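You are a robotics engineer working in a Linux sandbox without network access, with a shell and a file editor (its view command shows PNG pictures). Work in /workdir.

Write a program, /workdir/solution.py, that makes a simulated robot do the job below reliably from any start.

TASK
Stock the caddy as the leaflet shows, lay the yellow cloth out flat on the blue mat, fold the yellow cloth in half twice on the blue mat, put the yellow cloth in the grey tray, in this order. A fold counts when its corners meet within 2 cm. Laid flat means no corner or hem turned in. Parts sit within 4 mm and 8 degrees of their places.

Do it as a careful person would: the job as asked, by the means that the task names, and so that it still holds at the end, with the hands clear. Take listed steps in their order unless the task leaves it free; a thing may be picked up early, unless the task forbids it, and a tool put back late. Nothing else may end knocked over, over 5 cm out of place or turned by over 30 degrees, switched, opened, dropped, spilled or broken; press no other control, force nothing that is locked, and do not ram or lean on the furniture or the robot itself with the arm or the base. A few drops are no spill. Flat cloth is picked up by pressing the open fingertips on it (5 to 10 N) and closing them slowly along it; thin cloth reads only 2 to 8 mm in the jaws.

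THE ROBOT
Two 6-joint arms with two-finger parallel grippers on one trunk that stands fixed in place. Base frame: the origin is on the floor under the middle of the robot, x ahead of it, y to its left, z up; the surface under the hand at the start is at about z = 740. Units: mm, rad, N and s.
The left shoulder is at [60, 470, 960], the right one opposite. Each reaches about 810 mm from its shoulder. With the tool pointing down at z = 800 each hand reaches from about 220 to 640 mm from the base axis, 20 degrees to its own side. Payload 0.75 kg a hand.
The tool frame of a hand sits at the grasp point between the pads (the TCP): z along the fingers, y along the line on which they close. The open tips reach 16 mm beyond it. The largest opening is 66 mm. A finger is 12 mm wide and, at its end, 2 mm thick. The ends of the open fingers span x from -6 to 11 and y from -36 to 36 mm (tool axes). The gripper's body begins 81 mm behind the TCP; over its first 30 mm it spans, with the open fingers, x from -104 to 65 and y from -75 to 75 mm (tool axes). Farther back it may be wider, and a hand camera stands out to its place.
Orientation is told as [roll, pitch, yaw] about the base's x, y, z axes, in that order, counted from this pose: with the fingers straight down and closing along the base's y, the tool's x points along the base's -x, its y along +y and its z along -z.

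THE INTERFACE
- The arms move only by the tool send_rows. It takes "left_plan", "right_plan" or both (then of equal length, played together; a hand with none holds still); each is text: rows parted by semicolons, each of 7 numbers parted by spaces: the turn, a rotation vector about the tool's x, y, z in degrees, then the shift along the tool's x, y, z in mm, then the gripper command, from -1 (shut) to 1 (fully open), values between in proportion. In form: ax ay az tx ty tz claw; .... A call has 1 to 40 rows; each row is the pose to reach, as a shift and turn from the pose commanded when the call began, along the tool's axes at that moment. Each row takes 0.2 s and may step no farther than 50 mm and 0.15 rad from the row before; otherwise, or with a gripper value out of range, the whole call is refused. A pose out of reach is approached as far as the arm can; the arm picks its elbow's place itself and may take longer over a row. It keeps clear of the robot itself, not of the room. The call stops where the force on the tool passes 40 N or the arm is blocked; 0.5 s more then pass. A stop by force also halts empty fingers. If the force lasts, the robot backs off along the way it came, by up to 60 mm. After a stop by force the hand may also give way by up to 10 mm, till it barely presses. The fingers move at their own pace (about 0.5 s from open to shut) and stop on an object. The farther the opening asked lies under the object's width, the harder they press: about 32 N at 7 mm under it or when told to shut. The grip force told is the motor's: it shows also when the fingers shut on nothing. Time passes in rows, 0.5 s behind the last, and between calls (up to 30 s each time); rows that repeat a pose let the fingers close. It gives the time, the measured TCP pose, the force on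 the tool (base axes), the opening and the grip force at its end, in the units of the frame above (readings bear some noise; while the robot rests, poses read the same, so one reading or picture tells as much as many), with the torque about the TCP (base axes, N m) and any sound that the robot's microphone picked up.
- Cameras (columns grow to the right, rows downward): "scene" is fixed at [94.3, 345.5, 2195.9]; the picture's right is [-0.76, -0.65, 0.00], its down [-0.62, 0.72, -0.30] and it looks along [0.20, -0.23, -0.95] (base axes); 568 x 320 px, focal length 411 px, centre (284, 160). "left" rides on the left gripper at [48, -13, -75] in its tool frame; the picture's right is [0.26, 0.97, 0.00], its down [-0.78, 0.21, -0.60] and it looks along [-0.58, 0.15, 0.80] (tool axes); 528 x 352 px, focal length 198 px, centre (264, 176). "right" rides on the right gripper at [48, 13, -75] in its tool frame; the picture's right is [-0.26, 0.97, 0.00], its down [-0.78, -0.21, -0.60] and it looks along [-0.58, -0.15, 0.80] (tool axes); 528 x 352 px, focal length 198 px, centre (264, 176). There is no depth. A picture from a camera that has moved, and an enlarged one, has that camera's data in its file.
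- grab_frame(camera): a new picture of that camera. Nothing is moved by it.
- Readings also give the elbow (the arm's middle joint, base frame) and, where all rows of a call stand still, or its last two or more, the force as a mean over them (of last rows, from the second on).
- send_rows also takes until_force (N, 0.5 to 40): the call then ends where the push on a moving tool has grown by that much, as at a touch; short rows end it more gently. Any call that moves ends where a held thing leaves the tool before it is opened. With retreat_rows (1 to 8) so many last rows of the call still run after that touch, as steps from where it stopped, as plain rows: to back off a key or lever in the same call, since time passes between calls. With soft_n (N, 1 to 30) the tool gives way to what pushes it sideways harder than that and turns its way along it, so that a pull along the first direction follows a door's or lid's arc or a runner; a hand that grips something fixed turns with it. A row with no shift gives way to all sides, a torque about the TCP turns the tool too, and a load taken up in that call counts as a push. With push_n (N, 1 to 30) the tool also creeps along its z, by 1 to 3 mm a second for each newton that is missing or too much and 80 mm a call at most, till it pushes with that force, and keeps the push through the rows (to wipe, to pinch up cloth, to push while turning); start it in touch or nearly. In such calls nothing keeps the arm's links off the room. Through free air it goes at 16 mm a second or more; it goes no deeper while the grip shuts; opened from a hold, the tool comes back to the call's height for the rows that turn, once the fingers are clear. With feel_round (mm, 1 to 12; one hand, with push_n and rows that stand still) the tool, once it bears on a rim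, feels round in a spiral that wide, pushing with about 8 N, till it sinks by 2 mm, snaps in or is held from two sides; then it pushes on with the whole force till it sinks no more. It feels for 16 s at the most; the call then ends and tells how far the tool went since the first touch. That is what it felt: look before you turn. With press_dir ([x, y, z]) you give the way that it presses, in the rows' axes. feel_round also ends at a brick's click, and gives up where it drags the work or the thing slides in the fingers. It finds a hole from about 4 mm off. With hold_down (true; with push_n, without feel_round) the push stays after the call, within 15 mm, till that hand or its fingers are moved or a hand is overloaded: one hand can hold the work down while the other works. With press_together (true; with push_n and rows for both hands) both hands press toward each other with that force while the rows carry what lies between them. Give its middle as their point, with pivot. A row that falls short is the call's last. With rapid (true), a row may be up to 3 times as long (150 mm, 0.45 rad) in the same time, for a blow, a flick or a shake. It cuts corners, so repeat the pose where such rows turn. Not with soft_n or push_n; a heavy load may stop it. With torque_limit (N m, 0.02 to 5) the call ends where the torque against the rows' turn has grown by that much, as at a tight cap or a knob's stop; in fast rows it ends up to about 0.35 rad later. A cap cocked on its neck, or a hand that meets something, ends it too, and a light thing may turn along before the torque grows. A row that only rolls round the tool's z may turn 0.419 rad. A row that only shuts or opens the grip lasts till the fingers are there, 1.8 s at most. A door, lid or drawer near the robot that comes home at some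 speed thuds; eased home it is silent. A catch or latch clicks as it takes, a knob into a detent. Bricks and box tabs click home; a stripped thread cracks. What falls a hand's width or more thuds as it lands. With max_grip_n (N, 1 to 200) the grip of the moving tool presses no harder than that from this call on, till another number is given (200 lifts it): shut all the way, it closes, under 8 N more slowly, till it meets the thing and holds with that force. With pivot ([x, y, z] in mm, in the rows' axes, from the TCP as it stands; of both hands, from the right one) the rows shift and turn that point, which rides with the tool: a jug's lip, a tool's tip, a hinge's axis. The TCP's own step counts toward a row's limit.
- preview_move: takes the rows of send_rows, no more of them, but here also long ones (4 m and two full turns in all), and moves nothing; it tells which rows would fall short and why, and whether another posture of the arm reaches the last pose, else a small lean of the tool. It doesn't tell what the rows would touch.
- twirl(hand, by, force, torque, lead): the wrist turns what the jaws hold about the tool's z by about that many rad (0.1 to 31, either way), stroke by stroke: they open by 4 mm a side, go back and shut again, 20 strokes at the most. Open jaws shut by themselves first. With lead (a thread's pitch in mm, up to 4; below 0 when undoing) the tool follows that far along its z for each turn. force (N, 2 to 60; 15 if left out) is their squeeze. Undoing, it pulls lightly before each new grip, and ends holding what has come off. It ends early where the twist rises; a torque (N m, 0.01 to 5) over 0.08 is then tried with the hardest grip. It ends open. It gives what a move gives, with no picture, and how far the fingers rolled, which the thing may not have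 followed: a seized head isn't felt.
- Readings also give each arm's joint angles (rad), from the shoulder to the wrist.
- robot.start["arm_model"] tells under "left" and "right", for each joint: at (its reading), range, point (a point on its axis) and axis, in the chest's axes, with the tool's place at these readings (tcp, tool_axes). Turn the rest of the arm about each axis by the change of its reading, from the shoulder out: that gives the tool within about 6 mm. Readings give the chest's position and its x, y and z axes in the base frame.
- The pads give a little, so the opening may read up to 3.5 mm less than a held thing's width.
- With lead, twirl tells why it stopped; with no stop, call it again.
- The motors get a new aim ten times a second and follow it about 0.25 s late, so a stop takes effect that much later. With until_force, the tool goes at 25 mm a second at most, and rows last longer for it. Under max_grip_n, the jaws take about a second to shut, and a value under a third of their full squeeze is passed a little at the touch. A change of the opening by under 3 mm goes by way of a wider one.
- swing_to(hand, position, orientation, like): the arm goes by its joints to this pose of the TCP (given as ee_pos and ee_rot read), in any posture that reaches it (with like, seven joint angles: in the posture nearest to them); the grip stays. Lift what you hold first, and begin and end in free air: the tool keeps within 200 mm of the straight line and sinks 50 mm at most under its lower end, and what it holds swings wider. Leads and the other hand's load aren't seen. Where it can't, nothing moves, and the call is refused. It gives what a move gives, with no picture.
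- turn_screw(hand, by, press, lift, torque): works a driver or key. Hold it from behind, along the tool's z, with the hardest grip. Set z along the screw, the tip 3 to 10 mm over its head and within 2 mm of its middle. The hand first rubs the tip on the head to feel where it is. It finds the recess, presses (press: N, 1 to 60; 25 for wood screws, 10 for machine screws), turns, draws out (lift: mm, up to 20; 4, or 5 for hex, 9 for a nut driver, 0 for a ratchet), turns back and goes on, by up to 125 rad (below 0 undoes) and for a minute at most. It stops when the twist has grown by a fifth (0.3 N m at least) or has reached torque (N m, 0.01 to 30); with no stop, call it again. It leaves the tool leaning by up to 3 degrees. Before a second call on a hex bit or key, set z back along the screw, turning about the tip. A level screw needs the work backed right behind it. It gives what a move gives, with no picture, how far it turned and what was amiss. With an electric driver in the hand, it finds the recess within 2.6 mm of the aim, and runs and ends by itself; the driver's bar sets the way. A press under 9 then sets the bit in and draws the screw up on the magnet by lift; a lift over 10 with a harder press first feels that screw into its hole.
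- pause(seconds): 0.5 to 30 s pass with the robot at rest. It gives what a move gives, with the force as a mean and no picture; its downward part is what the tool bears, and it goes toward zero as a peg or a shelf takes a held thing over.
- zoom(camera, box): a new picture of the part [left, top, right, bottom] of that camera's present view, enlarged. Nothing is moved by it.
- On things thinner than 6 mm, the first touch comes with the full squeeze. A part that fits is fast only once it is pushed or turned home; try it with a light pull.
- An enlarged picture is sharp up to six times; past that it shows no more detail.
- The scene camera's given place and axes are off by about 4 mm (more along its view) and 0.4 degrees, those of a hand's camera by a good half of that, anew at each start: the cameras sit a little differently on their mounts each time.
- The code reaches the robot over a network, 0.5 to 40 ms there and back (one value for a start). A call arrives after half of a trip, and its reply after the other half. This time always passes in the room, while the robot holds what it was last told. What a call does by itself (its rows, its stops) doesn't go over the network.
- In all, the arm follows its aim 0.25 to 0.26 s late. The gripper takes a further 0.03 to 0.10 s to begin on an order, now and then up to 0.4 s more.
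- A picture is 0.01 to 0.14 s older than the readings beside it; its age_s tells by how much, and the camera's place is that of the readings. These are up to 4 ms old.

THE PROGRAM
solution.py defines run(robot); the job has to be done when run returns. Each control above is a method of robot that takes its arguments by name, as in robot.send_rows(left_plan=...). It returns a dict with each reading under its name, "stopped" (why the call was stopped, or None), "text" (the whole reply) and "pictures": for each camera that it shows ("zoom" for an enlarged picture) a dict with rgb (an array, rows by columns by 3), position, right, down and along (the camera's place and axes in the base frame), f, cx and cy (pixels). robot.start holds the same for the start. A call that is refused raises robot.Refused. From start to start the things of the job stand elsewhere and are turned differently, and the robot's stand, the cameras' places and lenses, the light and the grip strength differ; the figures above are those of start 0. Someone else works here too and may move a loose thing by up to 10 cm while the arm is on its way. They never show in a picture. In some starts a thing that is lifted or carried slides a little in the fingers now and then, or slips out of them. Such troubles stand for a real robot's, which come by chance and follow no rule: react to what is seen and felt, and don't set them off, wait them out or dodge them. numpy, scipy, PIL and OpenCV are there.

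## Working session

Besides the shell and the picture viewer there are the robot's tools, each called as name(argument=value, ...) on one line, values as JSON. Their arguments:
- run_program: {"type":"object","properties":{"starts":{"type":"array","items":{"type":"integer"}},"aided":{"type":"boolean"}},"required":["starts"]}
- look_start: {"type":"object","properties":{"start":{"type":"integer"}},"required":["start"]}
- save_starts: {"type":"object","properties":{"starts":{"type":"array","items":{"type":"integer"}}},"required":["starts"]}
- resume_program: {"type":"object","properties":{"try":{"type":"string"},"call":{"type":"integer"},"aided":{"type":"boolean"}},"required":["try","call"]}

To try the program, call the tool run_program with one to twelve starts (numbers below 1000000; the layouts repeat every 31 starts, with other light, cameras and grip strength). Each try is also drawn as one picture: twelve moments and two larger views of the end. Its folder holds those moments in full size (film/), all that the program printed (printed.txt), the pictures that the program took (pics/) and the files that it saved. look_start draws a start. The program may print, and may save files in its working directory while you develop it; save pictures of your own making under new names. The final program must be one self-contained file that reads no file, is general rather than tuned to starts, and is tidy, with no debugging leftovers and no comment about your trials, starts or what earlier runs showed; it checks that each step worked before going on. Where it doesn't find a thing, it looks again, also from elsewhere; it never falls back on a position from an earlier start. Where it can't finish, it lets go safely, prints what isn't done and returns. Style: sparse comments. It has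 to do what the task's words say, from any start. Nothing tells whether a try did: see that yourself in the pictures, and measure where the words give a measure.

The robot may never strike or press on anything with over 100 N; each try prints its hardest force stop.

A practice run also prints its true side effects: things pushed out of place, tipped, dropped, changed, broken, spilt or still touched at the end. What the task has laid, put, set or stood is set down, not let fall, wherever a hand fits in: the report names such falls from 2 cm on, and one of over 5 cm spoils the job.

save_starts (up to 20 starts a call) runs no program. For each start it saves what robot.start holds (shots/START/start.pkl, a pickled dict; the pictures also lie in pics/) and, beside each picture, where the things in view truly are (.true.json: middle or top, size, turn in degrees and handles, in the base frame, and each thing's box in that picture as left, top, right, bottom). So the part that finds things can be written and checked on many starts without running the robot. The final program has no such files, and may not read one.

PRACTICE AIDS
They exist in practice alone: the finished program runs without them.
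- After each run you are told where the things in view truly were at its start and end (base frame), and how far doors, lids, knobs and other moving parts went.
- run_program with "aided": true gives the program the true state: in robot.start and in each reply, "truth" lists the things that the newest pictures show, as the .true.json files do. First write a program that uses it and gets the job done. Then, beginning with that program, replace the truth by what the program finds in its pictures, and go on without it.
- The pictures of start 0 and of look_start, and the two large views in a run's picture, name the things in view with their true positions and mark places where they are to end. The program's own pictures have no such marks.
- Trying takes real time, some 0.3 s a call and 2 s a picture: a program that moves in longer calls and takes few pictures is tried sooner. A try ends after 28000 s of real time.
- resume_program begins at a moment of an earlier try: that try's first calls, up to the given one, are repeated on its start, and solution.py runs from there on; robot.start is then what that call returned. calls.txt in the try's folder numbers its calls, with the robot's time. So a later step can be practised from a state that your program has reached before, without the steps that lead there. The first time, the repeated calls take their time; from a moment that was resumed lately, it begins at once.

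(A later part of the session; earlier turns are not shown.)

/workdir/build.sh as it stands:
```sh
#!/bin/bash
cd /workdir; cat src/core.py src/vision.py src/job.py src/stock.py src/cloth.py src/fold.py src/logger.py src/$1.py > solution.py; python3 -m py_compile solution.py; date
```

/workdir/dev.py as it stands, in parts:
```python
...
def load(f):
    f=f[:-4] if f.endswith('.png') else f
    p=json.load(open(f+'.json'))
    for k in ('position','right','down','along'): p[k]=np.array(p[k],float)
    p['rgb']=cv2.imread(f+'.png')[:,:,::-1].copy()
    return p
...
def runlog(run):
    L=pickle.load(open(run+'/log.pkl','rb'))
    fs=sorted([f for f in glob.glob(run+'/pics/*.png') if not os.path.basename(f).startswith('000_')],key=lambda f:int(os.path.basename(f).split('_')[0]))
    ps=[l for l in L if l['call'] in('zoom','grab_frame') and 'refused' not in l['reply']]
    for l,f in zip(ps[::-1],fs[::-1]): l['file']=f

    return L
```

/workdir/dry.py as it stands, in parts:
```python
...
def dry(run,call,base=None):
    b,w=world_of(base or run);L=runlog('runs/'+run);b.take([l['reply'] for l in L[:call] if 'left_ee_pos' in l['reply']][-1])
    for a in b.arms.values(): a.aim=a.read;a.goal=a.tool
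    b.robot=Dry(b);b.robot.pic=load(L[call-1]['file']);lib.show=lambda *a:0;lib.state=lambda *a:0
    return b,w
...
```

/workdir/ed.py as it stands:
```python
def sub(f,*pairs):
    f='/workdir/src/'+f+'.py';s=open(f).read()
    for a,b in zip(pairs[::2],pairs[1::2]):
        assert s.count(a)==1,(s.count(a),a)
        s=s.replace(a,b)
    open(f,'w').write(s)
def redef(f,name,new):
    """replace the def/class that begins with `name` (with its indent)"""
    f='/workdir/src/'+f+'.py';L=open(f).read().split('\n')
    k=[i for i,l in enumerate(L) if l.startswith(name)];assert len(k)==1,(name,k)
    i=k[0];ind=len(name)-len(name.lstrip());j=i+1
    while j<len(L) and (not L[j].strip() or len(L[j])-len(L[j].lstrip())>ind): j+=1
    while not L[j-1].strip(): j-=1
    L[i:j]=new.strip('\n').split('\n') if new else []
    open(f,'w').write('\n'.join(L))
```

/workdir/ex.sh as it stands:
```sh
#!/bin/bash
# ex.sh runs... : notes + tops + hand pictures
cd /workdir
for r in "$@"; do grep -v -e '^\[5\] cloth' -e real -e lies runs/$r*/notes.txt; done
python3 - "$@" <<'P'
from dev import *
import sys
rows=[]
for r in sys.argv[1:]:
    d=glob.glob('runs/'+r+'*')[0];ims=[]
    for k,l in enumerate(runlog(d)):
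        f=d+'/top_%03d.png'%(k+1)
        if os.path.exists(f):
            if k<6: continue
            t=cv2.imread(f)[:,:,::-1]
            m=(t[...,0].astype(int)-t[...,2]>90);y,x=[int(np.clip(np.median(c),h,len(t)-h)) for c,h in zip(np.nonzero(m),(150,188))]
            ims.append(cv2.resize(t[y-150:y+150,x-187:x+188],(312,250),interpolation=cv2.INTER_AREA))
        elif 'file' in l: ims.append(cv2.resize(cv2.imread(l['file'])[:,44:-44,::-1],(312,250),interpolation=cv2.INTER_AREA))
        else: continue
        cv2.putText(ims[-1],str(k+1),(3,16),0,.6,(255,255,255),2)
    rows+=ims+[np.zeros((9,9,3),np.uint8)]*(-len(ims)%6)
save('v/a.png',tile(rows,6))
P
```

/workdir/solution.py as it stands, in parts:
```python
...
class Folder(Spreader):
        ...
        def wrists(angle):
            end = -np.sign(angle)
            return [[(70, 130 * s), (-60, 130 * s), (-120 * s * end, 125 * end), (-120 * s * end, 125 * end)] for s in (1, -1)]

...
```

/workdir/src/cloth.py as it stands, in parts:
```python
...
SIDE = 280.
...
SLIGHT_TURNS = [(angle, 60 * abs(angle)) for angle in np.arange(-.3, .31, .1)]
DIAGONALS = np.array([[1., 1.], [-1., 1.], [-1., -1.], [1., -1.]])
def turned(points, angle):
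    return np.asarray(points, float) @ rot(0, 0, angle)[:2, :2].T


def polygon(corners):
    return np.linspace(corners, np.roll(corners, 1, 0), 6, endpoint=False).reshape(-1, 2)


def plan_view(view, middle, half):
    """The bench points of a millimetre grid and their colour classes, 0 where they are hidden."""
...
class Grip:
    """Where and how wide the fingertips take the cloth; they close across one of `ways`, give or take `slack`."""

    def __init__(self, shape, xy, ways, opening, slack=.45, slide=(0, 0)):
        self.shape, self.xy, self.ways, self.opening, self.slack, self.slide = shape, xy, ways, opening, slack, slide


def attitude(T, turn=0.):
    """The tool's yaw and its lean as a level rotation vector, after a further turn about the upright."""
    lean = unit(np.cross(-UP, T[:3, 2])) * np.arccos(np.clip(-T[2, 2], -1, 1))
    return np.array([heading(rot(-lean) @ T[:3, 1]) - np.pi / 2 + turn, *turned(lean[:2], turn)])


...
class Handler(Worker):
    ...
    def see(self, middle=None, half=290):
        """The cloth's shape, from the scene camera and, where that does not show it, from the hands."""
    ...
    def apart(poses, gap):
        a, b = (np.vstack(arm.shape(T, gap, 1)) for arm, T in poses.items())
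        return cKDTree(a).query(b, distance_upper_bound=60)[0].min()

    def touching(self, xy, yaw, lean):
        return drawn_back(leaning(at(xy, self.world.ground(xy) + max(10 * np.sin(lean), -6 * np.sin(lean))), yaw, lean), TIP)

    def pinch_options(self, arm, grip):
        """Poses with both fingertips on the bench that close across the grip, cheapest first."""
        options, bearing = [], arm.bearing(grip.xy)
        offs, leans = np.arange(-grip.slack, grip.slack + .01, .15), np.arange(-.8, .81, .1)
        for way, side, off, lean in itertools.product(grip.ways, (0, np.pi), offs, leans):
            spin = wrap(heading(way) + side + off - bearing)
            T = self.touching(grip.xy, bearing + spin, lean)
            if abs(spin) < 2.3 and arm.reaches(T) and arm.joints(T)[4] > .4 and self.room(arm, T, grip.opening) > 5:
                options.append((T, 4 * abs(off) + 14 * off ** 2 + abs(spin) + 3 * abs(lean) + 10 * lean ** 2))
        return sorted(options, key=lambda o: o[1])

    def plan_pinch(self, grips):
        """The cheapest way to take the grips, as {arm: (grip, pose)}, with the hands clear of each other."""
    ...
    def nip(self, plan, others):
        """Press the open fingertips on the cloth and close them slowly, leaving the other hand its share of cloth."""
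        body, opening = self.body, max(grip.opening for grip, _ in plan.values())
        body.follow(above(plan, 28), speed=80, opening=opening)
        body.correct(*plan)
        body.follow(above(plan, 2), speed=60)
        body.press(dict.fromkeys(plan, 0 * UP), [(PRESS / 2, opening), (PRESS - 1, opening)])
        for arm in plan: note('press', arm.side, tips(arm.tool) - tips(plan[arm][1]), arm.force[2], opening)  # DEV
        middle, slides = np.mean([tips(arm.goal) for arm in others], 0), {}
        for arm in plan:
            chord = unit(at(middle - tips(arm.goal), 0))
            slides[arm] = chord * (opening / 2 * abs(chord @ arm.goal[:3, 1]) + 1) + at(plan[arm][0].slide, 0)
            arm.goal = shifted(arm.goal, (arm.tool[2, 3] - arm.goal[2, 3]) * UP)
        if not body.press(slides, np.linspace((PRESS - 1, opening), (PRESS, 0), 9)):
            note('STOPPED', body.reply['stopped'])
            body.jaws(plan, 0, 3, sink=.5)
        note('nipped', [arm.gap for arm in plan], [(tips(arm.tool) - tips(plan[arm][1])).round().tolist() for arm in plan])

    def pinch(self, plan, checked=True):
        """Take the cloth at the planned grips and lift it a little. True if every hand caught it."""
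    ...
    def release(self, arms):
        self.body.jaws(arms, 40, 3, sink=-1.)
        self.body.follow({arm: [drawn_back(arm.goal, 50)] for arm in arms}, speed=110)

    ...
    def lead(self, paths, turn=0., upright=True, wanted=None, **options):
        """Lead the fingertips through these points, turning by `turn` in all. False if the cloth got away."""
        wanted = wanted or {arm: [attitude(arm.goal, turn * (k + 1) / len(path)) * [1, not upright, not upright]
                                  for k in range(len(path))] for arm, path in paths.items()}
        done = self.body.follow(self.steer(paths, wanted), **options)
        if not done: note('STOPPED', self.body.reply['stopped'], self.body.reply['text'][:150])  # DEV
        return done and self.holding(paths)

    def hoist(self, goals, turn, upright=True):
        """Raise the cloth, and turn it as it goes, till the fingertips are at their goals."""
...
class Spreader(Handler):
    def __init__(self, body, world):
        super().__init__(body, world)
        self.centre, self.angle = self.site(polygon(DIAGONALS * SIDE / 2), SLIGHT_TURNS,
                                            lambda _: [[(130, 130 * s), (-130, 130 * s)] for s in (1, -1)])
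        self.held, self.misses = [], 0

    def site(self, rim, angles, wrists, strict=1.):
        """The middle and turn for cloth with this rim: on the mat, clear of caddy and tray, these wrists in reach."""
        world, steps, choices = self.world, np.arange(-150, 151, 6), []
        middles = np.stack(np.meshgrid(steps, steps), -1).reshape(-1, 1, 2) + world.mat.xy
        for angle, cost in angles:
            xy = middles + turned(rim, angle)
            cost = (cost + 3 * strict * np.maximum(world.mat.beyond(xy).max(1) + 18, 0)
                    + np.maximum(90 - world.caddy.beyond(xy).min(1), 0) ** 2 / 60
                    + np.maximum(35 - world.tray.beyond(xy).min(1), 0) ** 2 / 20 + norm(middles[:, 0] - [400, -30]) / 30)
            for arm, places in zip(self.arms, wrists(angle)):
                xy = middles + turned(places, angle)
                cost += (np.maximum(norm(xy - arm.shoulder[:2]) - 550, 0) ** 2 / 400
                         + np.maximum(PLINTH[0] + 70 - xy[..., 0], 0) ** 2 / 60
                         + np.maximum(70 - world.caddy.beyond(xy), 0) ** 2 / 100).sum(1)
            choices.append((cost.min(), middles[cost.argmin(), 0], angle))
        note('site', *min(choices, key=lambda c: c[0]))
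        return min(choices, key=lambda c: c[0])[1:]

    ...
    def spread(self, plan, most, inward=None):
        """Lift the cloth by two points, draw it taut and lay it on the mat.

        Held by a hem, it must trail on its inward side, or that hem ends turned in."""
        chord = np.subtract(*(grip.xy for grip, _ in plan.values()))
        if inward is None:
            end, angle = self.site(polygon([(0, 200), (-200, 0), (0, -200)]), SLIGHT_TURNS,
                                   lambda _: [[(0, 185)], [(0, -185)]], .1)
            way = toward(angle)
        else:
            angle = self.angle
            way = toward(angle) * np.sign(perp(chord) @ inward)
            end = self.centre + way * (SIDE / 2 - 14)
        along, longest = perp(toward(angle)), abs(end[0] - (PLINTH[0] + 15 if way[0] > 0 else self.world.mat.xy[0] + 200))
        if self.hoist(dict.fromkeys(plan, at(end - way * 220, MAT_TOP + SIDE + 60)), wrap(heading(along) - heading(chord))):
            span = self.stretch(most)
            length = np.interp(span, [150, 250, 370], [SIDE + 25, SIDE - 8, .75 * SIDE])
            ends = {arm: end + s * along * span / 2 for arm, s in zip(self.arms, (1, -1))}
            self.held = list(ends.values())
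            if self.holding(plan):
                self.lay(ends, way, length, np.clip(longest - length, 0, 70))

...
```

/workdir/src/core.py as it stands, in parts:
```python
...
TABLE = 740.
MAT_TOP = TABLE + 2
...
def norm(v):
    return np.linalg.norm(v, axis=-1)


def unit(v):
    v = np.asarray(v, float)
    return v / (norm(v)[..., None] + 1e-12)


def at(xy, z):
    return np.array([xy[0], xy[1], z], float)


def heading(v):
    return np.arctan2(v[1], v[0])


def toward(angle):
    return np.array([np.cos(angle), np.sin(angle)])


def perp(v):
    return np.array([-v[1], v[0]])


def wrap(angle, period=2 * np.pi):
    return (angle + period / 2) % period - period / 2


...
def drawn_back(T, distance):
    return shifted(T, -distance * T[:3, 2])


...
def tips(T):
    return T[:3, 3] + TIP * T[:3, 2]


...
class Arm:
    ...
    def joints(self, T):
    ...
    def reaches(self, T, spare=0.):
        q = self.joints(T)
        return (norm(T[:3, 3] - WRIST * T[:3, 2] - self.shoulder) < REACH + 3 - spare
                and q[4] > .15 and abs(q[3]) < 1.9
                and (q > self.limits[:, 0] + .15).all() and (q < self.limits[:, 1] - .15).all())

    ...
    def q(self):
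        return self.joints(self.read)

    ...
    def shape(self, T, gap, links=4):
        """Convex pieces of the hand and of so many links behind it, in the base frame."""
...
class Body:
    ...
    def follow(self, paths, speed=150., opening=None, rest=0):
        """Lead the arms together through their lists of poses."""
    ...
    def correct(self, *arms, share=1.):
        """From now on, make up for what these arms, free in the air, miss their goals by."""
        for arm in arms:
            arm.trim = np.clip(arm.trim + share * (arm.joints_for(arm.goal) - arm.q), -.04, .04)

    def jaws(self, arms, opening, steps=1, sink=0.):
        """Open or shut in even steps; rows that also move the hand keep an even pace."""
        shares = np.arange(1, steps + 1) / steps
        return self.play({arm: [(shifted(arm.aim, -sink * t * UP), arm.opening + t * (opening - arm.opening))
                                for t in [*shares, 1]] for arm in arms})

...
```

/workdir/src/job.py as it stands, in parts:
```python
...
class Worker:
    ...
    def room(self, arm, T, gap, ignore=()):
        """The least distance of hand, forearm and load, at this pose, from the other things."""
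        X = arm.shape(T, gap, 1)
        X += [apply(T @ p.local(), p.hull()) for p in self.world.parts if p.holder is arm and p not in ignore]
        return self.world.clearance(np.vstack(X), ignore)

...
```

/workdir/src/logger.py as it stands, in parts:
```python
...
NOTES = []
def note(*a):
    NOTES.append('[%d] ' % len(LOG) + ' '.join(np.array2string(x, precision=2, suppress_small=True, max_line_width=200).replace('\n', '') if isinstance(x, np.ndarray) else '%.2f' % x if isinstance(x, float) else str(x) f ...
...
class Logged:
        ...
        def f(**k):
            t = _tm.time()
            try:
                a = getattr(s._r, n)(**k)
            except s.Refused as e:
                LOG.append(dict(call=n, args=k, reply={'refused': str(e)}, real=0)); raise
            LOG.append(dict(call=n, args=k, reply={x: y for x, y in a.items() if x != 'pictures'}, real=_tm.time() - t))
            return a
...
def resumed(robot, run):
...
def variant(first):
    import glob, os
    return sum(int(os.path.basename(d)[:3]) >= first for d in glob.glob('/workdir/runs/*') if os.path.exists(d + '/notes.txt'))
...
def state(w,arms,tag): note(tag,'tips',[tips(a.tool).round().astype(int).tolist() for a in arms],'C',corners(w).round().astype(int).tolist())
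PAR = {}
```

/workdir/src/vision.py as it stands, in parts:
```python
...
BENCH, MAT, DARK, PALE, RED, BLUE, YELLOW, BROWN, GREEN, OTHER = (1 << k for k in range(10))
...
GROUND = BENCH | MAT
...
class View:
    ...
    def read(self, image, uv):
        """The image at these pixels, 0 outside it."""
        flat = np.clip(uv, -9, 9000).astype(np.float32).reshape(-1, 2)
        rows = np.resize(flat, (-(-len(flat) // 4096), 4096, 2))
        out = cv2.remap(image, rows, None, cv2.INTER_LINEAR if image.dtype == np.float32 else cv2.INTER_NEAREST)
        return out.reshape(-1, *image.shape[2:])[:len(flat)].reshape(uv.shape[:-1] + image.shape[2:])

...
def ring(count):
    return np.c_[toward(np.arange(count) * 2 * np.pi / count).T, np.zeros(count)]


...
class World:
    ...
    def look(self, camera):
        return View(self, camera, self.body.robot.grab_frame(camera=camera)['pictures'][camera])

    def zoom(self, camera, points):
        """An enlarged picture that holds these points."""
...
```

```bash
cd /workdir && ./ex.sh 056 057 058 | grep -v -e steer -e site -e plan2
```

```text
[0] {'from': 1, 'wings': (17, 22), 'lean': (0.4, 0.3)}
[9] press left [1.28 0.27 2.04] 19.10 54
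[9] press right [-0.52 -1.48  0.26] 15.80 54
[10] nipped [2.3, 3.1] [[4.0, -1.0, 2.0], [2.0, -2.0, 0.0]]
[11] up tips [[279, 30, 762], [277, -65, 765]] C [[276, -73, 786], [513, -101, 745], [520, -116, 743], [270, -81, 766]]
[13] apex tips [[385, 21, 852], [382, -77, 857]] C [[382, -84, 878], [513, -101, 745], [520, -116, 743], [375, -92, 858]]
[14] end tips [[491, 11, 756], [486, -83, 756]] C [[486, -90, 777], [515, -101, 750], [521, -116, 743], [480, -99, 758]]
[16] open tips [[491, 11, 756], [487, -82, 756]] C [[494, -79, 781], [516, -106, 752], [521, -116, 743], [489, -88, 763]]
[18] fwd tips [[513, 6, 765], [511, -86, 767]] C [[516, -92, 775], [516, -107, 752], [521, -116, 743], [499, -98, 763]]
[20] away tips [[545, 4, 798], [542, -88, 800]] C [[524, -102, 757], [516, -109, 751], [521, -116, 743], [502, -103, 757]]
[23] cloth [[ 524 -101  757] [ 516 -108  751] [ 521 -115  743] [ 502 -102  757]] 0.26 762.00 area 141.46 [22 12 11 26]
[23] ===== fold2 [12. 12. 16. 20. 22. 27.]
[0] {'pitch': 0.4, 'up': 0.3}
[9] press left [-4.76  4.58 14.1 ] 1.00 54
[9] press right [-2.69 -2.    7.99] 0.80 54
[10] STOPPED None
[11] nipped [0.0, 2.3] [[-8.0, 7.0, 7.0], [-7.0, -3.0, 0.0]]
[11] MISSED [0.0, 2.3]
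[16] cloth [[ 282  -99  746] [ 546 -101  768] [ 542 -114  743] [ 281 -104  746]] 0.49 768.00 area 197.38 [  5 264  28 261]
[16] ===== fold2 [  5.  28. 260. 261. 265. 266.]
[0] {'from': 1, 'wings': (17, 22), 'lean': (0.4, 0.3), 'o': 50, 'deep': 30, 'mode': 2, 'more': 0}
[9] press left [0.63 2.16 2.91] 20.50 50
[9] press right [-0.07 -1.52  0.28] 13.70 50
[10] nipped [2.7, 10.1] [[1.0, 1.0, 3.0], [-0.0, 0.0, 0.0]]
[11] up tips [[299, 28, 764], [295, -68, 763]] C [[275, -86, 757], [513, -90, 745], [520, -107, 743], [248, -77, 744]]
[13] apex tips [[383, 21, 835], [382, -76, 840]] C [[361, -97, 833], [513, -90, 745], [520, -107, 743], [339, 11, 747]]
[14] end tips [[471, 13, 757], [469, -82, 756]] C [[449, -106, 753], [516, -88, 745], [523, -104, 743], [375, 8, 751]]
[16] open tips [[472, 13, 756], [471, -80, 757]] C [[444, -101, 755], [516, -88, 745], [523, -104, 743], [374, 11, 750]]
[17] raised tips [[448, 10, 790], [446, -79, 790]] C [[447, -102, 758], [516, -88, 745], [523, -104, 743], [373, 10, 750]]
[19] behind tips [[424, 14, 762], [421, -76, 762]] C [[447, -102, 758], [516, -88, 745], [523, -104, 743], [373, 10, 750]]
[20] down tips [[428, 13, 748], [424, -80, 745]] C [[448, -102, 758], [517, -89, 745], [523, -105, 743], [377, 13, 751]]
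[22] rolled tips [[462, 7, 748], [457, -79, 745]] C [[490, -100, 751], [533, -84, 746], [540, -98, 743], [426, 0, 745]]
[24] away tips [[464, 9, 795], [459, -80, 794]] C [[482, -100, 759], [534, -84, 747], [540, -98, 743], [427, 1, 747]]
[26] cloth [[482 -99 760] [534 -83 747] [540 -97 743] [427   1 747]] 0.25 773.00 area 138.69 [115  55  15 150]
[26] ===== fold2 [ 16.  56.  60. 116. 137. 150.]
```

View /workdir/v/a.png

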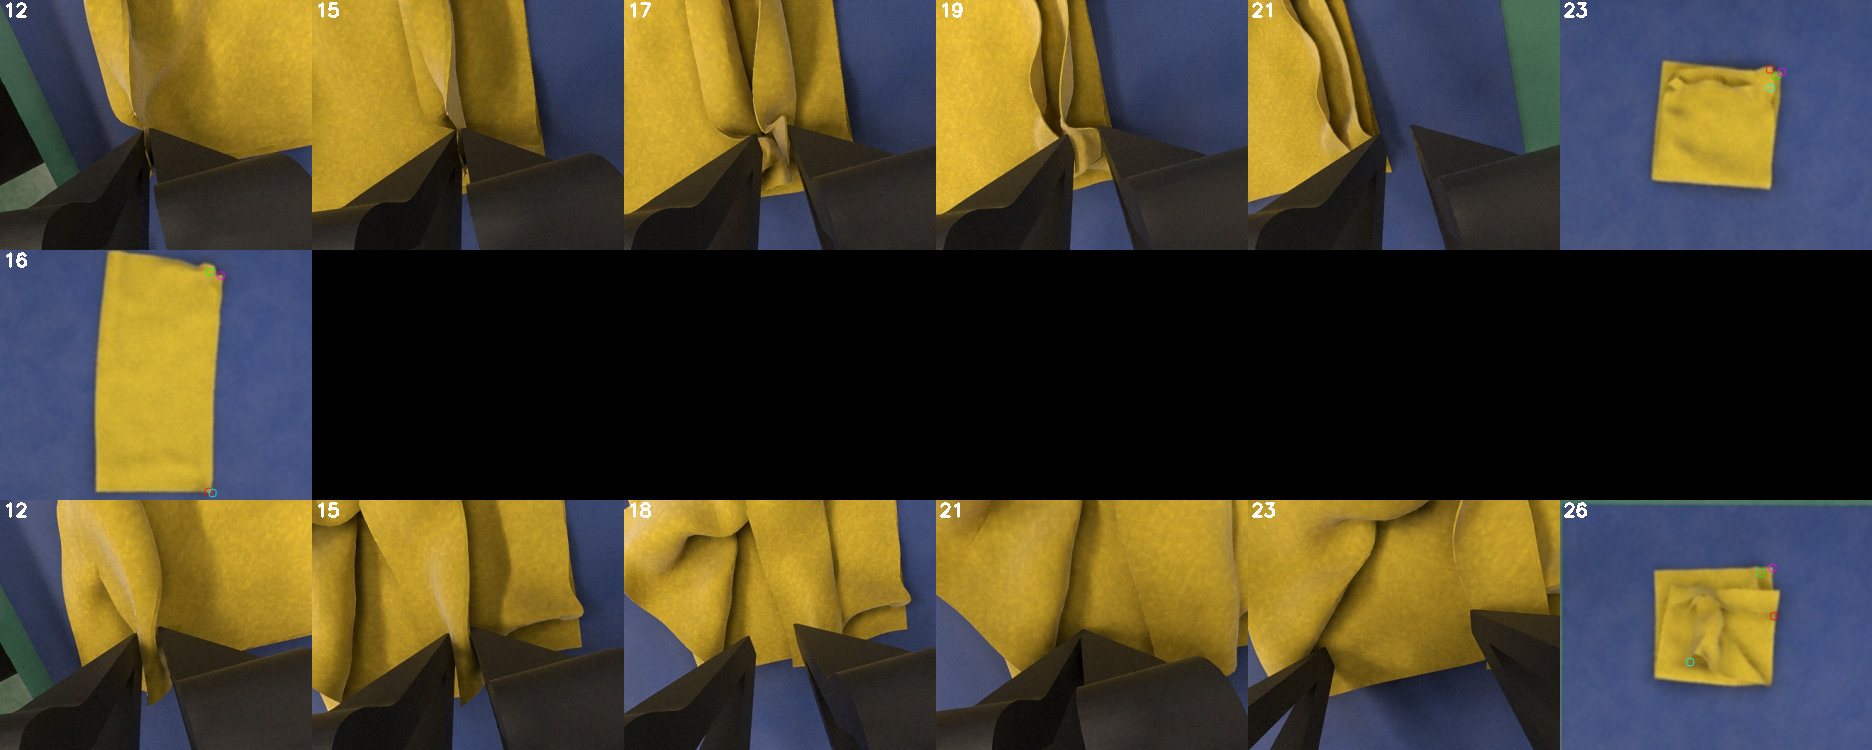

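```bash
cd /workdir; cp src/fold.py src/fold_old.py; cat > src/fold.py <<'P'


# ---------------------------------------------------------------- folding

HALF = 141.


class Folder(Spreader):

    def lying_corner(self, arm, guess, outward):
        """Where the hand's camera shows a corner of the cloth on the mat; None if it shows none."""
        xy, classes = plan_view(self.world.look(arm.side), guess, 65)
        cloth = cv2.morphologyEx(np.uint8(classes == YELLOW), cv2.MORPH_OPEN, np.ones((3, 3), np.uint8))
        edge = xy[cloth * cv2.dilate(np.uint8(classes & GROUND > 0), np.ones((7, 7), np.uint8)) > 0]
        if len(edge) < 100:
            return None
        corner = edge[(edge @ outward).argmax()]
        around = classes[abs(norm(xy - corner) - 10) < 2]
        return corner if (around & GROUND > 0).mean() > .52 and norm(corner - guess) < 55 else None

    def lying_corners(self, guesses, way, sides):
        seen = {arm: self.lying_corner(arm, guesses[arm], side + way) for arm, side in sides.items()}
        note('seen', list(seen.values()), 'guess', np.array(list(guesses.values())).round())
        misses = [seen[arm] - guesses[arm] for arm in sides if seen[arm] is not None] or [0]
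        return {arm: guesses[arm] + misses[0] if seen[arm] is None else seen[arm] for arm in sides}

    @staticmethod
    def spanning(places, span):
        """The two places, drawn together or apart till the held hem is neither slack nor strained."""
        a, b = places.values()
        spare = unit(a - b) * (norm(a - b) - np.clip(norm(a - b), span - 4, span + 3)) / 2
        return dict(zip(places, (a - spare, b + spare)))

    def first_fold(self, shape):
        """Let the cloth hang by its near hem, trail its lower half to the left and lay the held half back on it."""
        body, grips, deep, wing, opening = self.body, [], 20, 11, 30
        for k, s in ((1, 1), (2, -1)):
            corner, inward = shape.corner(k)
            along, across = turned(inward, s * np.pi / 4), turned(inward, -s * np.pi / 4)
            grips.append(Grip(shape, corner + deep * along + wing * across, [across], opening))
        plan = self.plan_pinch(grips)
        if not plan or not self.pinch(plan):
            return False
        state(self.world, plan, 'up')  # DEV
        middle, angle = self.site(polygon(DIAGONALS * [HALF, SIDE + 20] / 2), [(np.pi / 2 + a, c) for a, c in SLIGHT_TURNS],
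                                  [[(-60, 130), (50, -120)], [(70, -130), (-50, 140)]])
        away, chord = toward(angle), np.subtract(*(tips(arm.goal)[:2] for arm in plan))
        span, crease, sides = norm(chord), middle + HALF / 2 * away, dict(zip(plan, (perp(away), -perp(away))))
        length = SIDE - deep - opening / 2
        height = length / 2 + 14
        lying = length - height

        def through(*track, **options):
            return self.lead({arm: [at(crease + side * span / 2 - back * away, MAT_TOP + z) for back, z in track]
                              for arm, side in sides.items()}, **options)

        if not (self.hoist(dict.fromkeys(plan, at(crease - (lying + 40) * away, MAT_TOP + length + 30)),
                           wrap(heading(perp(away)) - heading(chord)))
                and not state(self.world, plan, 'hang')  # DEV
                and through((lying + 40, length + 12), (lying - 15, length - 25), (lying - 79, length - 80),
                            (0, height), speed=120)):
            return False
        body.correct(*plan, share=.6)
        if not through((.25 * height, .8 * height), (.45 * height, .6 * height), speed=100):
            return False
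        state(self.world, plan, 'mid')  # DEV
        corners = {arm: crease - HALF * away + side * (span / 2 + wing) for arm, side in sides.items()}
        for short, z in ((PAR['flap1'] + 22, 38), (PAR['flap1'], PAR['z1'])):
            corners = self.lying_corners(corners, -away, sides)
            ends = self.spanning({arm: corners[arm] + short * away - wing * side for arm, side in sides.items()}, span)
            if not self.lead({arm: [at(end, MAT_TOP + z)] for arm, end in ends.items()}, speed=70, rest=1):
                return False
            state(self.world, plan, 'z%d' % z); note('aim', *ends.values())  # DEV
            body.correct(*plan, share=.6 * (z > 20))
        body.jaws(plan, PAR['open1'], 3)
        state(self.world, plan, 'open')  # DEV
        body.follow({arm: [drawn_back(arm.goal, 14)] for arm in plan}, speed=50)
        self.release(plan)
        return True

    def second_fold(self, shape):
        """Gather the strip's near end against a finger that stands on the mat, and turn it over onto the far end."""
        body, deep, opening = self.body, PAR['d'], PAR['d'] + 16
        corners = [shape.corner(k)[0] for k in range(4)]
        near, far = dict(zip(self.arms, corners[1:3])), dict(zip(self.arms, corners[::3]))
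        way = unit(sum(far.values()) - sum(near.values()))
        sides, wings, plan = dict(zip(self.arms, (perp(way), -perp(way)))), dict(zip(self.arms, PAR['wings'])), {}
        for (arm, side), lean in zip(sides.items(), PAR['lean']):
            grip = Grip(shape, near[arm] + (deep - opening / 2) * way - wings[arm] * side, [side], opening)
            plan[arm] = grip, self.touching(grip.xy, heading(side), -lean)
        note('plan2', [(a.reaches(T), int(self.room(a, T, opening)), g.xy.round().tolist(), a.joints(T)[3:].round(1).tolist()) for a, (g, T) in plan.items()], self.apart({a: T for a, (g, T) in plan.items()}, opening))
        if not self.pinch(plan):
            return False
        state(self.world, plan, 'up')  # DEV
        starts = {arm: tips(arm.goal)[:2] for arm in plan}
        span, radius = norm(np.subtract(*starts.values())), HALF - deep

        def through(origins, *track, **options):
            return self.lead({arm: [at(origins[arm] + on * way + out * sides[arm], MAT_TOP + z) for on, out, z in track] for arm in plan},
                             wanted={arm: [attitude(T)] * len(track) for arm, (_, T) in plan.items()}, **options)

        arc = [(.1, 0, .33), (.26, 0, .55), (.46, 0, .77), (.7, 0, .97), (1, 0, 1.1), (1.3, 0, .97)]
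        if not through(starts, *radius * np.array(arc), speed=100):
            return False
        state(self.world, plan, 'apex')  # DEV
        body.correct(*plan, share=.6)
        far = self.lying_corners({arm: corner - .4 * opening * way for arm, corner in far.items()}, way, sides)
        ends = self.spanning({arm: far[arm] - (deep - PAR['more']) * way - wings[arm] * sides[arm] for arm in plan}, span + 2)
        if not through(ends, (-.42 * radius, 0, .75 * radius), (-.18 * radius, 0, .46 * radius), (0, 0, PAR['z']), speed=80, rest=1):
            return False
        state(self.world, plan, 'end'); note('aim', *ends.values())  # DEV
        body.correct(*plan, share=.6)
        body.jaws(plan, PAR['open'], 3)
        state(self.world, plan, 'open')  # DEV
        through(ends, *PAR['sweep'], speed=50)
        state(self.world, plan, 'swept'); self.world.zoom('right', at(far[body.right], MAT_TOP) + ring(8) * 60)  # DEV
        self.release(plan)
        return True

    def into_tray(self, shape):
        """Take the folded cloth by its last crease and draw it, crease first, over the rim into the tray."""
        arm, tray, deep = self.body.right, self.world.tray, PAR['tdeep']
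        left, right = shape.corner(1)[0], shape.corner(2)[0]
        back, opening = perp(unit(left - right)), deep + 16
        grip = Grip(shape, (left + right) / 2 + (opening / 2 - deep) * back, [left - right], opening, .15)
        way = max(turned([(1, 0), (0, 1), (-1, 0), (0, -1)], tray.yaw), key=lambda d: d @ (tray.xy - shape.middle))
        turn = wrap(heading(way) - heading(back))
        options = [T for T, _ in self.pinch_options(arm, grip) if abs(arm.joints(T)[5] - turn) < 2]
        if not options or not self.pinch({arm: (grip, options[0])}):
            return False
        state(self.world, [arm], 'up'); self.world.look(arm.side)  # DEV
        start, gate, end = tips(arm.goal)[:2], tray.xy - 150 * way, tray.xy + (HALF / 2 - deep + PAR['tmore']) * way
        shares = np.arange(1, 9)[:, None] / 8
        bend = (1 - shares) ** 2 * start + 2 * shares * (1 - shares) * (gate - .7 * ((gate - start) @ way) * way) + shares ** 2 * gate
        h = PAR['th']
        if self.lead({arm: [at(p, MAT_TOP + z) for p, z in zip(bend, np.linspace(20, h, 8))]}, turn, speed=90):
            state(self.world, [arm], 'gate'); self.world.zoom('scene', at(gate, TABLE) + ring(8) * 200)  # DEV
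            self.lead({arm: [at(end - 90 * way, MAT_TOP + h), at(end - 45 * way, MAT_TOP + .75 * h), at(end, MAT_TOP + 16)]}, speed=70)
        state(self.world, [arm], 'laid'); self.world.look(arm.side)  # DEV
        self.release([arm])
        return True
P
python3 - <<'P'
from ed import *
sub('cloth',"lambda _: [[(130, 130 * s), (-130, 130 * s)] for s in (1, -1)])","[[(130, 130 * s), (-130, 130 * s)] for s in (1, -1)])",
"zip(self.arms, wrists(angle))","zip(self.arms, wrists)","lambda _: [[(0, 185)], [(0, -185)]]","[[(0, 185)], [(0, -185)]]",
"""slack=.45, slide=(0, 0)):
        self.shape, self.xy, self.ways, self.opening, self.slack, self.slide = shape, xy, ways, opening, slack, slide""","""slack=.45):
        self.shape, self.xy, self.ways, self.opening, self.slack = shape, xy, ways, opening, slack""",
" + 1) + at(plan[arm][0].slide, 0)",")")
P
cat > src/exp15.py <<'P'
def rep(w,tag):
    C=corners(w);D=norm(C[:,None]-C)[np.triu_indices(4,1)];note('=====',tag,np.sort(D).round())
BASE=dict(flap1=7,z1=9,open1=14,d=36,wings=(17,22),lean=(.4,.3),more=6,z=14,open=14,sweep=[(14,3,14),(30,9,8),(48,14,8),(55,14,30)],tdeep=32,tmore=10,th=50)
VAR=[dict()]
@logged
def run(robot):
    PAR.update(BASE);PAR.update(VAR[variant(59)]);note(VAR[variant(59)])
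    b,w,alt=resumed(robot,'032_start45');f=Folder(b,w)
    s=f.see();f.first_fold(s);s=f.see();rep(w,'fold1')
    f.second_fold(s);s=f.see();rep(w,'fold2')
    f.into_tray(s);s=f.see(w.tray.xy,200);rep(w,'tray')
P
./build.sh exp15; cat > t.py <<'P'
from dry import *
exec(open('src/exp15.py').read());PAR.update(BASE);Folder.unmoved=lambda *a:True
for run,call,fn in (('042_start45',5,'first_fold'),('042_start45',26,'second_fold'),('056_start45',23,'into_tray')):
    b,w=dry(run,call,'032_start45');f=Folder(b,w);NOTES.clear()
    s=f.see();getattr(f,fn)(s);print(fn,*[n for n in NOTES if 'steer' in n or 'plan' in n or 'site' in n],[a.q[3:] for a in f.arms],sep='\n')
P
python3 t.py
```

```text
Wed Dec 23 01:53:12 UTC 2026
first_fold
[0] plan 2.51 [('left', [259.0, 91.0], 0, 11, 30), ('right', [280.0, -163.0], 0, 5, 30)]
[0] site 76.59 [397.02 -27.67] 1.57
[0] steer room [33, 45] apart 31.36 short [0, 0] end [[-1, -24, -4], [-1, 14, -13]]
[0] steer room [60, 60] apart 28.41 short [0, 0] end [[0, -8, -4], [0, 23, -23]]
[0] steer room [56, 60] apart 29.86 short [0, 0] end [[0, -4, -4], [0, 18, -10]]
[0] steer room [22, 60] apart 33.23 short [0, 0] end [[13, -4, -3], [0, 12, -7]]
[0] steer room [24, 60] apart 36.84 short [0, 0] end [[0, -4, -1], [0, 8, -4]]
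[array([ 0.07,  1.34, -1.38]), array([ 0.1 ,  1.13, -2.54])]
second_fold
[0] plan2 [(np.True_, 28, [280.0, 30.0], [-0.6, 0.5, -2.0]), (np.True_, 18, [276.0, -68.0], [0.3, 0.4, 2.4])] 35.97
[0] steer room [38, 29] apart 33.41 short [0, 0] end [[0, 0, 0], [0, 0, 0]]
[0] steer room [60, 60] apart 38.19 short [0, 0] end [[0, -1, -1], [0, 0, 0]]
[0] steer room [60, 60] apart 51.75 short [0, 0] end [[0, -10, -7], [0, 0, 0]]
[array([-0.46,  0.93, -1.77]), array([0.29, 1.12, 2.06])]
into_tray
[array([0.07, 1.63, 0.03]), array([ 0.02,  1.61, -0.04])]
```

```bash
cd /workdir && python3 - <<'P'
from ed import *
sub('cloth',"if abs(spin) < 2.3 and arm.reaches(T)","if arm.reaches(T)","14 * off ** 2 + abs(spin) +","14 * off ** 2 + abs(spin) + (spin / 2) ** 6 +")
sub('fold',"if abs(arm.joints(T)[5] - turn) < 2]","if arm.joints(T)[5] > 0]")
P
./build.sh exp15; python3 t.py | tail -4
```

```text
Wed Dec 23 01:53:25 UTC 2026
into_tray
[0] steer room [43] apart  short [0] end [[0, 0, 0]]
[0] steer room [13] apart  short [0] end [[0, 0, 0]]
[array([0.07, 1.63, 0.03]), array([ 0.02,  0.7 , -0.  ])]
```

resume_program(try="032_start45", call=276, aided=true)

```text
start 45: the program ran to its end; ended at 522 s after 63 calls; force stops 0; side effects: none; picture: runs/059_start45/film.png
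truly, at the start (base frame, mm): cleaning caddy middle [335.0, 417.0, 757.0], turned 80.0 degrees; alcohol dispenser middle [383.0, 232.0, 789.0], turned -150.0 degrees; flux remover can middle [557.0, 330.0, 802.0], turned -53.0 degrees; lacquer bottle middle [452.0, 410.0, 786.0], turned -99.0 degrees; swab tube middle [566.0, 34.0, 794.0], turned 178.0 degrees; flux bottle middle [463.0, 266.0, 790.0], turned -80.0 degrees; solder tube middle [603.0, 207.0, 780.0], turned -58.0 degrees; yellow cloth middle [613.0, -384.0, 758.0], its own corners [[575.0, -414.0, 741.0], [633.0, -459.0, 743.0], [700.0, -308.0, 741.0], [555.0, -353.0, 746.0]], 27% lying open; blue mat top [425.0, -40.0, 742.0], turned -90.0 degrees; clean tray top [358.0, -375.0, 744.0], turned -90.0 degrees; grey tray middle [358.0, -375.0, 750.0], turned -90.0 degrees
truly, at the end (base frame, mm): cleaning caddy middle [335.0, 417.0, 757.0], turned 80.0 degrees; alcohol dispenser middle [299.0, 361.0, 794.0], turned -137.0 degrees; flux remover can middle [310.0, 429.0, 807.0], turned -107.0 degrees; lacquer bottle middle [318.0, 486.0, 791.0], turned 169.0 degrees; swab tube middle [360.0, 351.0, 797.0], turned 64.0 degrees; flux bottle middle [371.0, 417.0, 795.0], turned -62.0 degrees; solder tube middle [382.0, 476.0, 785.0], turned -45.0 degrees; yellow cloth middle [356.0, -365.0, 748.0], its own corners [[435.0, -296.0, 761.0], [420.0, -290.0, 749.0], [423.0, -294.0, 745.0], [321.0, -406.0, 752.0]], 26% lying open; blue mat top [425.0, -40.0, 742.0], turned -90.0 degrees; clean tray top [358.0, -375.0, 744.0], turned -90.0 degrees; grey tray middle [358.0, -375.0, 750.0], turned -90.0 degrees
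```

```bash
cd /workdir; ./ex.sh 059 | grep -v -e steer -e site -e plan2 -e unmoved
```

```text
[0] {}
[5] plan 2.52 [('left', [259.0, 91.0], 0, 11, 30), ('right', [280.0, -163.0], 0, 5, 30)]
[11] press left [ 2.04 -2.02  2.92] 21.20 30
[11] press right [-0.69 -0.33  0.79] 14.90 30
[12] nipped [2.0, 2.0] [[2.0, -4.0, 3.0], [-1.0, -0.0, 1.0]]
[13] up tips [[259, 91, 766], [279, -162, 764]] C [[257, 104, 764], [274, -172, 757], [524, -162, 753], [503, 119, 743]]
[14] hang tips [[273, -105, 1017], [524, -106, 1014]] C [[259, -108, 1010], [536, -113, 1008], [535, -112, 759], [256, -116, 772]]
[16] mid tips [[271, -18, 824], [525, -14, 826]] C [[257, -20, 817], [537, -19, 818], [537, -100, 743], [257, -100, 745]]
[18] seen [array([257., -99.]), array([536., -97.])] guess [[259. -98.] [535. -98.]]
[19] z38 tips [[271, -68, 781], [526, -63, 783]] C [[258, -71, 775], [537, -69, 775], [537, -100, 743], [257, -100, 745]]
[19] aim [268. -70.] [525. -68.]
[21] seen [array([257., -99.]), array([537., -97.])] guess [[257. -99.] [536. -97.]]
[22] z9 tips [[271, -92, 751], [525, -88, 753]] C [[257, -94, 745], [537, -94, 745], [535, -114, 743], [255, -101, 742]]
[22] aim [268.39 -92.  ] [525.61 -90.  ]
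[23] open tips [[267, -95, 750], [525, -91, 747]] C [[259, -104, 745], [538, -97, 743], [536, -114, 743], [255, -100, 744]]
[28] cloth [[ 261 -108  747] [ 538  -96  743] [ 536 -114  743] [ 255  -99  744]] 0.49 758.00 area 197.32 [ 11 277  18 281]
[28] ===== fold1 [ 11.  18. 275. 277. 281. 283.]
[34] press left [ 2.37 -1.24  2.52] 15.80 52
[34] press right [-1.78 -1.3   0.  ] 13.70 52
[35] nipped [10.5, 6.6] [[6.0, 1.0, 3.0], [2.0, -2.0, 0.0]]
[36] up tips [[267, 14, 768], [266, -93, 765]] C [[266, -115, 773], [515, -102, 744], [515, -118, 743], [237, -81, 743]]
[37] apex tips [[404, 11, 843], [402, -95, 843]] C [[403, -117, 850], [515, -102, 745], [514, -118, 743], [363, -1, 751]]
[39] seen [array([524.,  22.]), array([ 513., -115.])] guess [[ 523.   25.] [ 516. -115.]]
[40] end tips [[495, 9, 757], [482, -92, 757]] C [[483, -115, 765], [515, -103, 744], [514, -118, 743], [397, -3, 757]]
[40] aim [494.16   7.48] [482.87 -95.13]
[41] open tips [[495, 9, 757], [483, -92, 757]] C [[474, -118, 772], [518, -105, 749], [514, -118, 743], [397, -3, 755]]
[42] swept tips [[547, 21, 769], [538, -110, 771]] C [[532, -137, 785], [552, -120, 748], [548, -126, 743], [444, -20, 753]]
[47] cloth [[ 546 -139  762] [ 552 -121  745] [ 549 -125  743] [ 445  -19  753]] 0.26 768.00 area 143.18 [157  25   5 148]
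[47] ===== fold2 [  5.  24.  25. 148. 149. 157.]
[52] press right [2.19 1.52 1.99] 16.80 48
[53] nipped [8.6] [[4.0, 1.0, 2.0]]
[54] up tips [[428, -60, 761]] C [[547, -135, 760], [549, -116, 745], [546, -121, 743], [432, -24, 759]]
[56] gate tips [[357, -219, 792]] C [[450, -136, 762], [436, -124, 746], [439, -128, 743], [321, -207, 781]]
[58] laid tips [[355, -417, 760]] C [[431, -296, 761], [416, -290, 749], [419, -294, 745], [318, -406, 754]]
[63] cloth [[ 431 -295  761] [ 416 -289  749] [ 419 -293  745] [ 317 -405  752]] 0.26 761.00 area 145.75 [158  20   6 151]
[63] ===== tray [  6.  20.  20. 152. 153. 159.]
```

View /workdir/v/a.png

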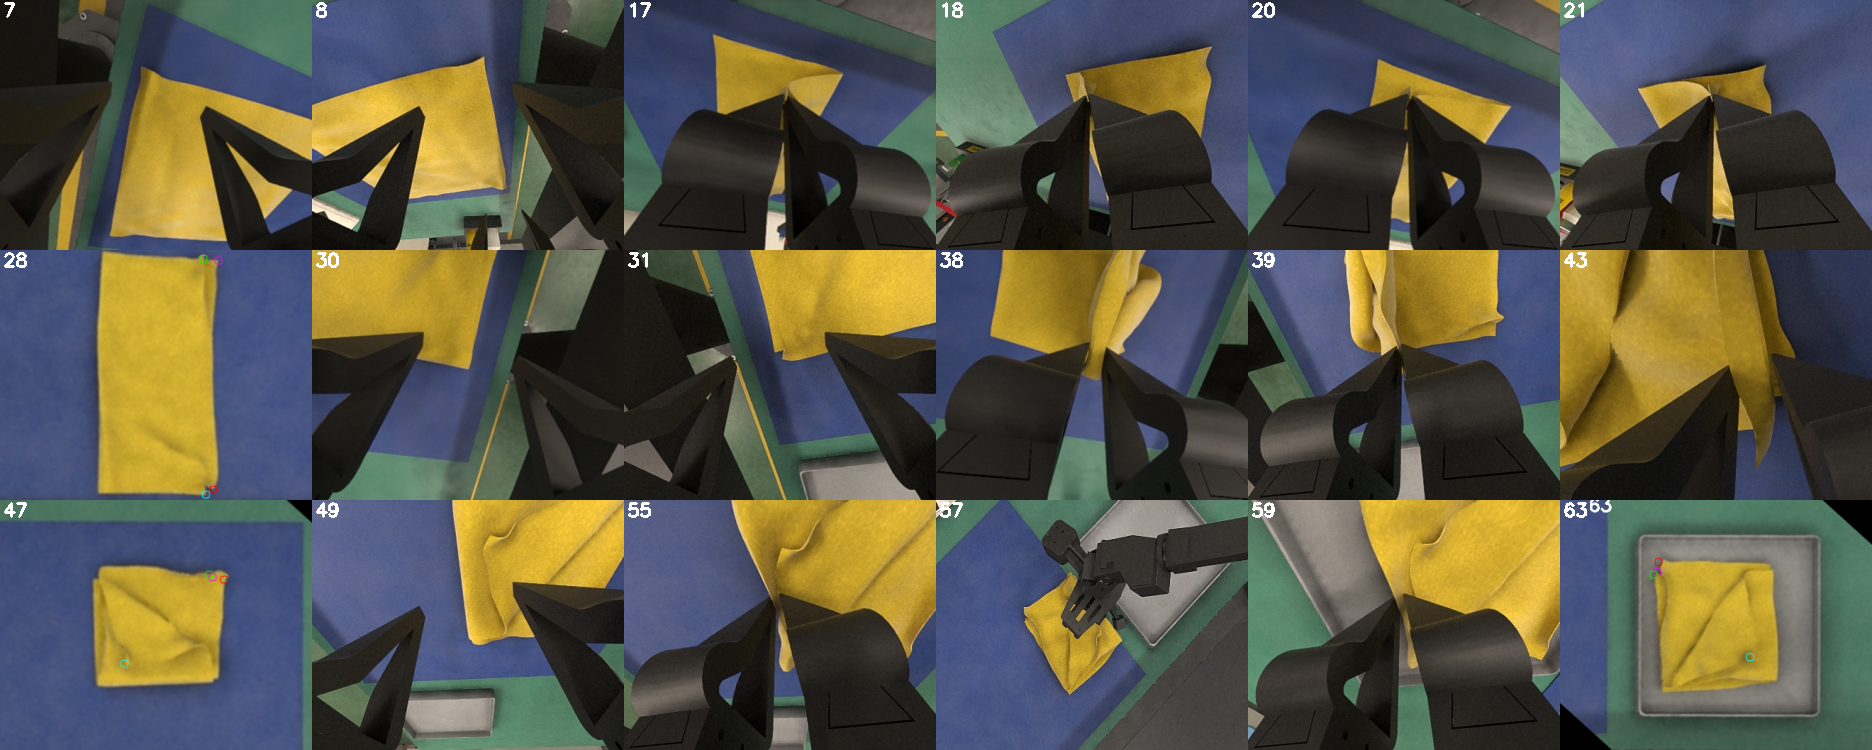

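```bash
cd /workdir; cat > nip.py <<'P'
from dev import *
import sys
for a in sys.argv[1:]:
    r,i,j=a.split(':');d=glob.glob('runs/'+r+'*')[0];L=runlog(d)
    for k in range(int(i),int(j)+1):
        l=L[k-1];c=[t for t in l['reply'].get('truth',[]) if t['name']=='yellow cloth']
        if c and 'right_ee_pos' in l['reply']:
            C=np.array(c[0]['own_corners']);p=np.array(l['reply']['right_ee_pos']);n=np.sort(np.linalg.norm(C-p,axis=1).argsort()[:2])
            print(r,k,p,l['reply']['right_ee_rot'],C[n].astype(int).tolist(),l['reply']['right_finger_gap'],l['reply']['right_contact_force'],l['reply']['right_wrist_torque'],l['reply']['right_gripper_force'])
P
python3 nip.py 059:33:36 056:8:11 057:9:11 058:9:11 053:9:11 054:9:11 049:9:11 051:9:11
```

```text
059 33 [ 268.7 -100.   763.2] [0.015, 0.314, -1.562] [[264, -112, 744], [257, -98, 744]] 51.9 [0.9, 1.5, 2.1] [-0.08, 0.08, 0.05] 0.0
059 34 [ 267.7 -101.4  760.7] [0.021, 0.312, -1.548] [[264, -114, 743], [256, -98, 744]] 51.9 [1.0, 1.8, 13.7] [-0.08, -0.27, 0.06] 0.3
059 35 [ 271.2 -102.2  760.7] [0.018, 0.318, -1.565] [[266, -117, 750], [265, -90, 742]] 6.6 [1.7, -1.9, 20.4] [-0.04, -0.02, 0.07] 4.0
059 36 [269.9 -99.1 781.8] [0.016, 0.319, -1.56] [[270, -115, 773], [241, -81, 743]] 2.0 [-0.5, 0.1, -4.3] [0.09, -0.07, -0.04] 25.7
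056 8 [279.8 -75.9 761.4] [0.011, 0.305, -1.648] [[266, -85, 749], [267, -91, 746]] 53.8 [-2.1, -3.9, 3.7] [-0.13, 0.06, 0.06] 0.0
056 9 [280.2 -75.1 761.1] [0.01, 0.311, -1.637] [[266, -84, 750], [267, -90, 746]] 53.8 [0.7, 0.0, 15.8] [-0.06, -0.49, -0.05] 0.1
056 10 [282.4 -75.3 761.1] [0.007, 0.313, -1.655] [[283, -77, 765], [273, -84, 745]] 3.1 [-0.7, -2.6, 18.2] [0.11, -0.19, -0.04] 25.2
056 11 [280.3 -71.  782. ] [0.01, 0.321, -1.647] [[280, -73, 786], [274, -81, 766]] 2.0 [-0.7, -0.4, -2.2] [0.12, -0.05, -0.07] 25.7
057 9 [535.3 -95.7 769.1] [0.002, 0.309, -1.644] [[541, -99, 744], [547, -116, 743]] 53.8 [-1.6, -1.0, 0.8] [0.08, 0.02, -0.05] 0.0
057 10 [532.9 -97.6 760.7] [-0.012, 0.299, -1.653] [[538, -103, 750], [547, -116, 743]] 53.8 [1.4, 1.7, 6.8] [-0.04, 0.22, 0.03] 0.0
057 11 [531.6 -96.4 761.4] [-0.014, 0.297, -1.651] [[532, -95, 768], [531, -110, 743]] 2.3 [-0.6, 0.5, 8.3] [0.07, 0.01, -0.01] 26.1
058 9 [299.6 -77.  761.1] [0.011, 0.314, -1.647] [[265, -90, 746], [266, -91, 744]] 49.9 [-0.6, -0.9, 13.7] [0.07, -0.18, -0.04] 0.0
058 10 [299.6 -75.3 761. ] [0.005, 0.311, -1.653] [[285, -91, 745], [285, -92, 743]] 10.1 [-1.5, -2.1, 19.0] [-0.05, -0.03, 0.05] 19.8
058 11 [298.6 -73.8 780.5] [0.012, 0.311, -1.651] [[279, -86, 757], [252, -77, 744]] 9.4 [0.5, 1.4, -3.9] [0.09, -0.06, -0.03] 17.7
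053 9 [519.  -88.8 761. ] [0.021, 0.323, -1.634] [[532, -100, 743], [547, -116, 743]] 44.1 [1.4, 1.0, 17.0] [0.05, -0.23, 0.0] 0.2
053 10 [519.2 -89.3 760.9] [0.014, 0.321, -1.639] [[513, -100, 743], [535, -115, 743]] 4.3 [-2.2, -1.3, 19.8] [0.02, 0.05, 0.04] 25.7
053 11 [520.7 -85.7 781.5] [0.024, 0.327, -1.637] [[518, -94, 753], [558, -105, 743]] 2.3 [2.5, 1.5, -2.9] [0.01, -0.1, -0.01] 26.1
054 9 [520.6 -88.7 761. ] [0.016, 0.321, -1.637] [[531, -99, 743], [547, -116, 743]] 44.1 [-0.8, -0.9, 12.9] [-0.01, -0.17, -0.04] 0.1
054 10 [521.4 -87.8 761.2] [0.015, 0.323, -1.646] [[515, -97, 743], [538, -113, 743]] 5.1 [-2.6, -2.8, 17.5] [0.0, -0.18, 0.02] 25.5
054 11 [519.  -86.3 781.2] [0.014, 0.321, -1.637] [[511, -88, 751], [555, -105, 743]] 2.0 [8.1, 5.3, -2.5] [0.03, 0.04, -0.02] 26.1
049 9 [298.8 -72.1 761.2] [0.012, 0.316, -1.644] [[266, -89, 744], [266, -90, 743]] 42.1 [1.8, 1.0, 12.7] [-0.04, 0.01, 0.04] 0.1
049 10 [308.5 -68.5 761.2] [0.001, 0.309, -1.635] [[302, -85, 755], [306, -90, 747]] 3.5 [-6.7, -4.1, 19.4] [0.14, -0.03, -0.05] 5.6
049 11 [319.  -72.4 780.9] [0.012, 0.314, -1.646] [[313, -88, 773], [315, -90, 759]] 3.1 [-0.8, 0.7, -3.3] [0.12, -0.1, -0.04] 4.5
051 9 [296.4 -73.8 761.1] [0.012, 0.313, -1.641] [[265, -90, 745], [266, -91, 744]] 42.1 [2.7, 4.5, 14.9] [0.02, 0.04, -0.04] 0.1
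051 10 [305.  -71.8 761.1] [0.0, 0.308, -1.635] [[298, -91, 747], [301, -93, 746]] 3.5 [-6.1, -2.7, 20.7] [0.14, 0.04, -0.05] 6.2
051 11 [319.  -71.4 782.3] [0.017, 0.321, -1.644] [[316, -90, 766], [316, -91, 762]] 3.1 [0.4, 1.0, -3.1] [0.02, -0.08, 0.07] 4.8
```

```bash
cd /workdir && python3 - <<'P'
from dev import *
import json
for s in range(20):
    T={t['name']:t for t in json.load(open(glob.glob(f'shots/{s}/pics/*scene.true.json')[0]))} if 0 else None
    j=json.load(open(glob.glob(f'shots/{s}/pics/*scene*true.json')[0]));j=j if isinstance(j,list) else j.get('things',j)
    T={t['name']:t for t in j}
    c=T['cleaning caddy'];m=T['blue mat']
    a=np.radians([v for k,v in c.items() if 'turn' in k][0]);R=np.array([[np.cos(a),-np.sin(a)],[np.sin(a),np.cos(a)]])
    C=np.array(c['middle'][:2])+np.array([[95,62],[95,-62],[-95,-62],[-95,62]])@R.T
    print(s,m['top'][:2],c['middle'][:2],C[C[:,1].argsort()[:2]].round().astype(int).tolist())
P
```

```text
Traceback (most recent call last):
  File "<stdin>", line 8, in <module>
IndexError: list index out of range
```

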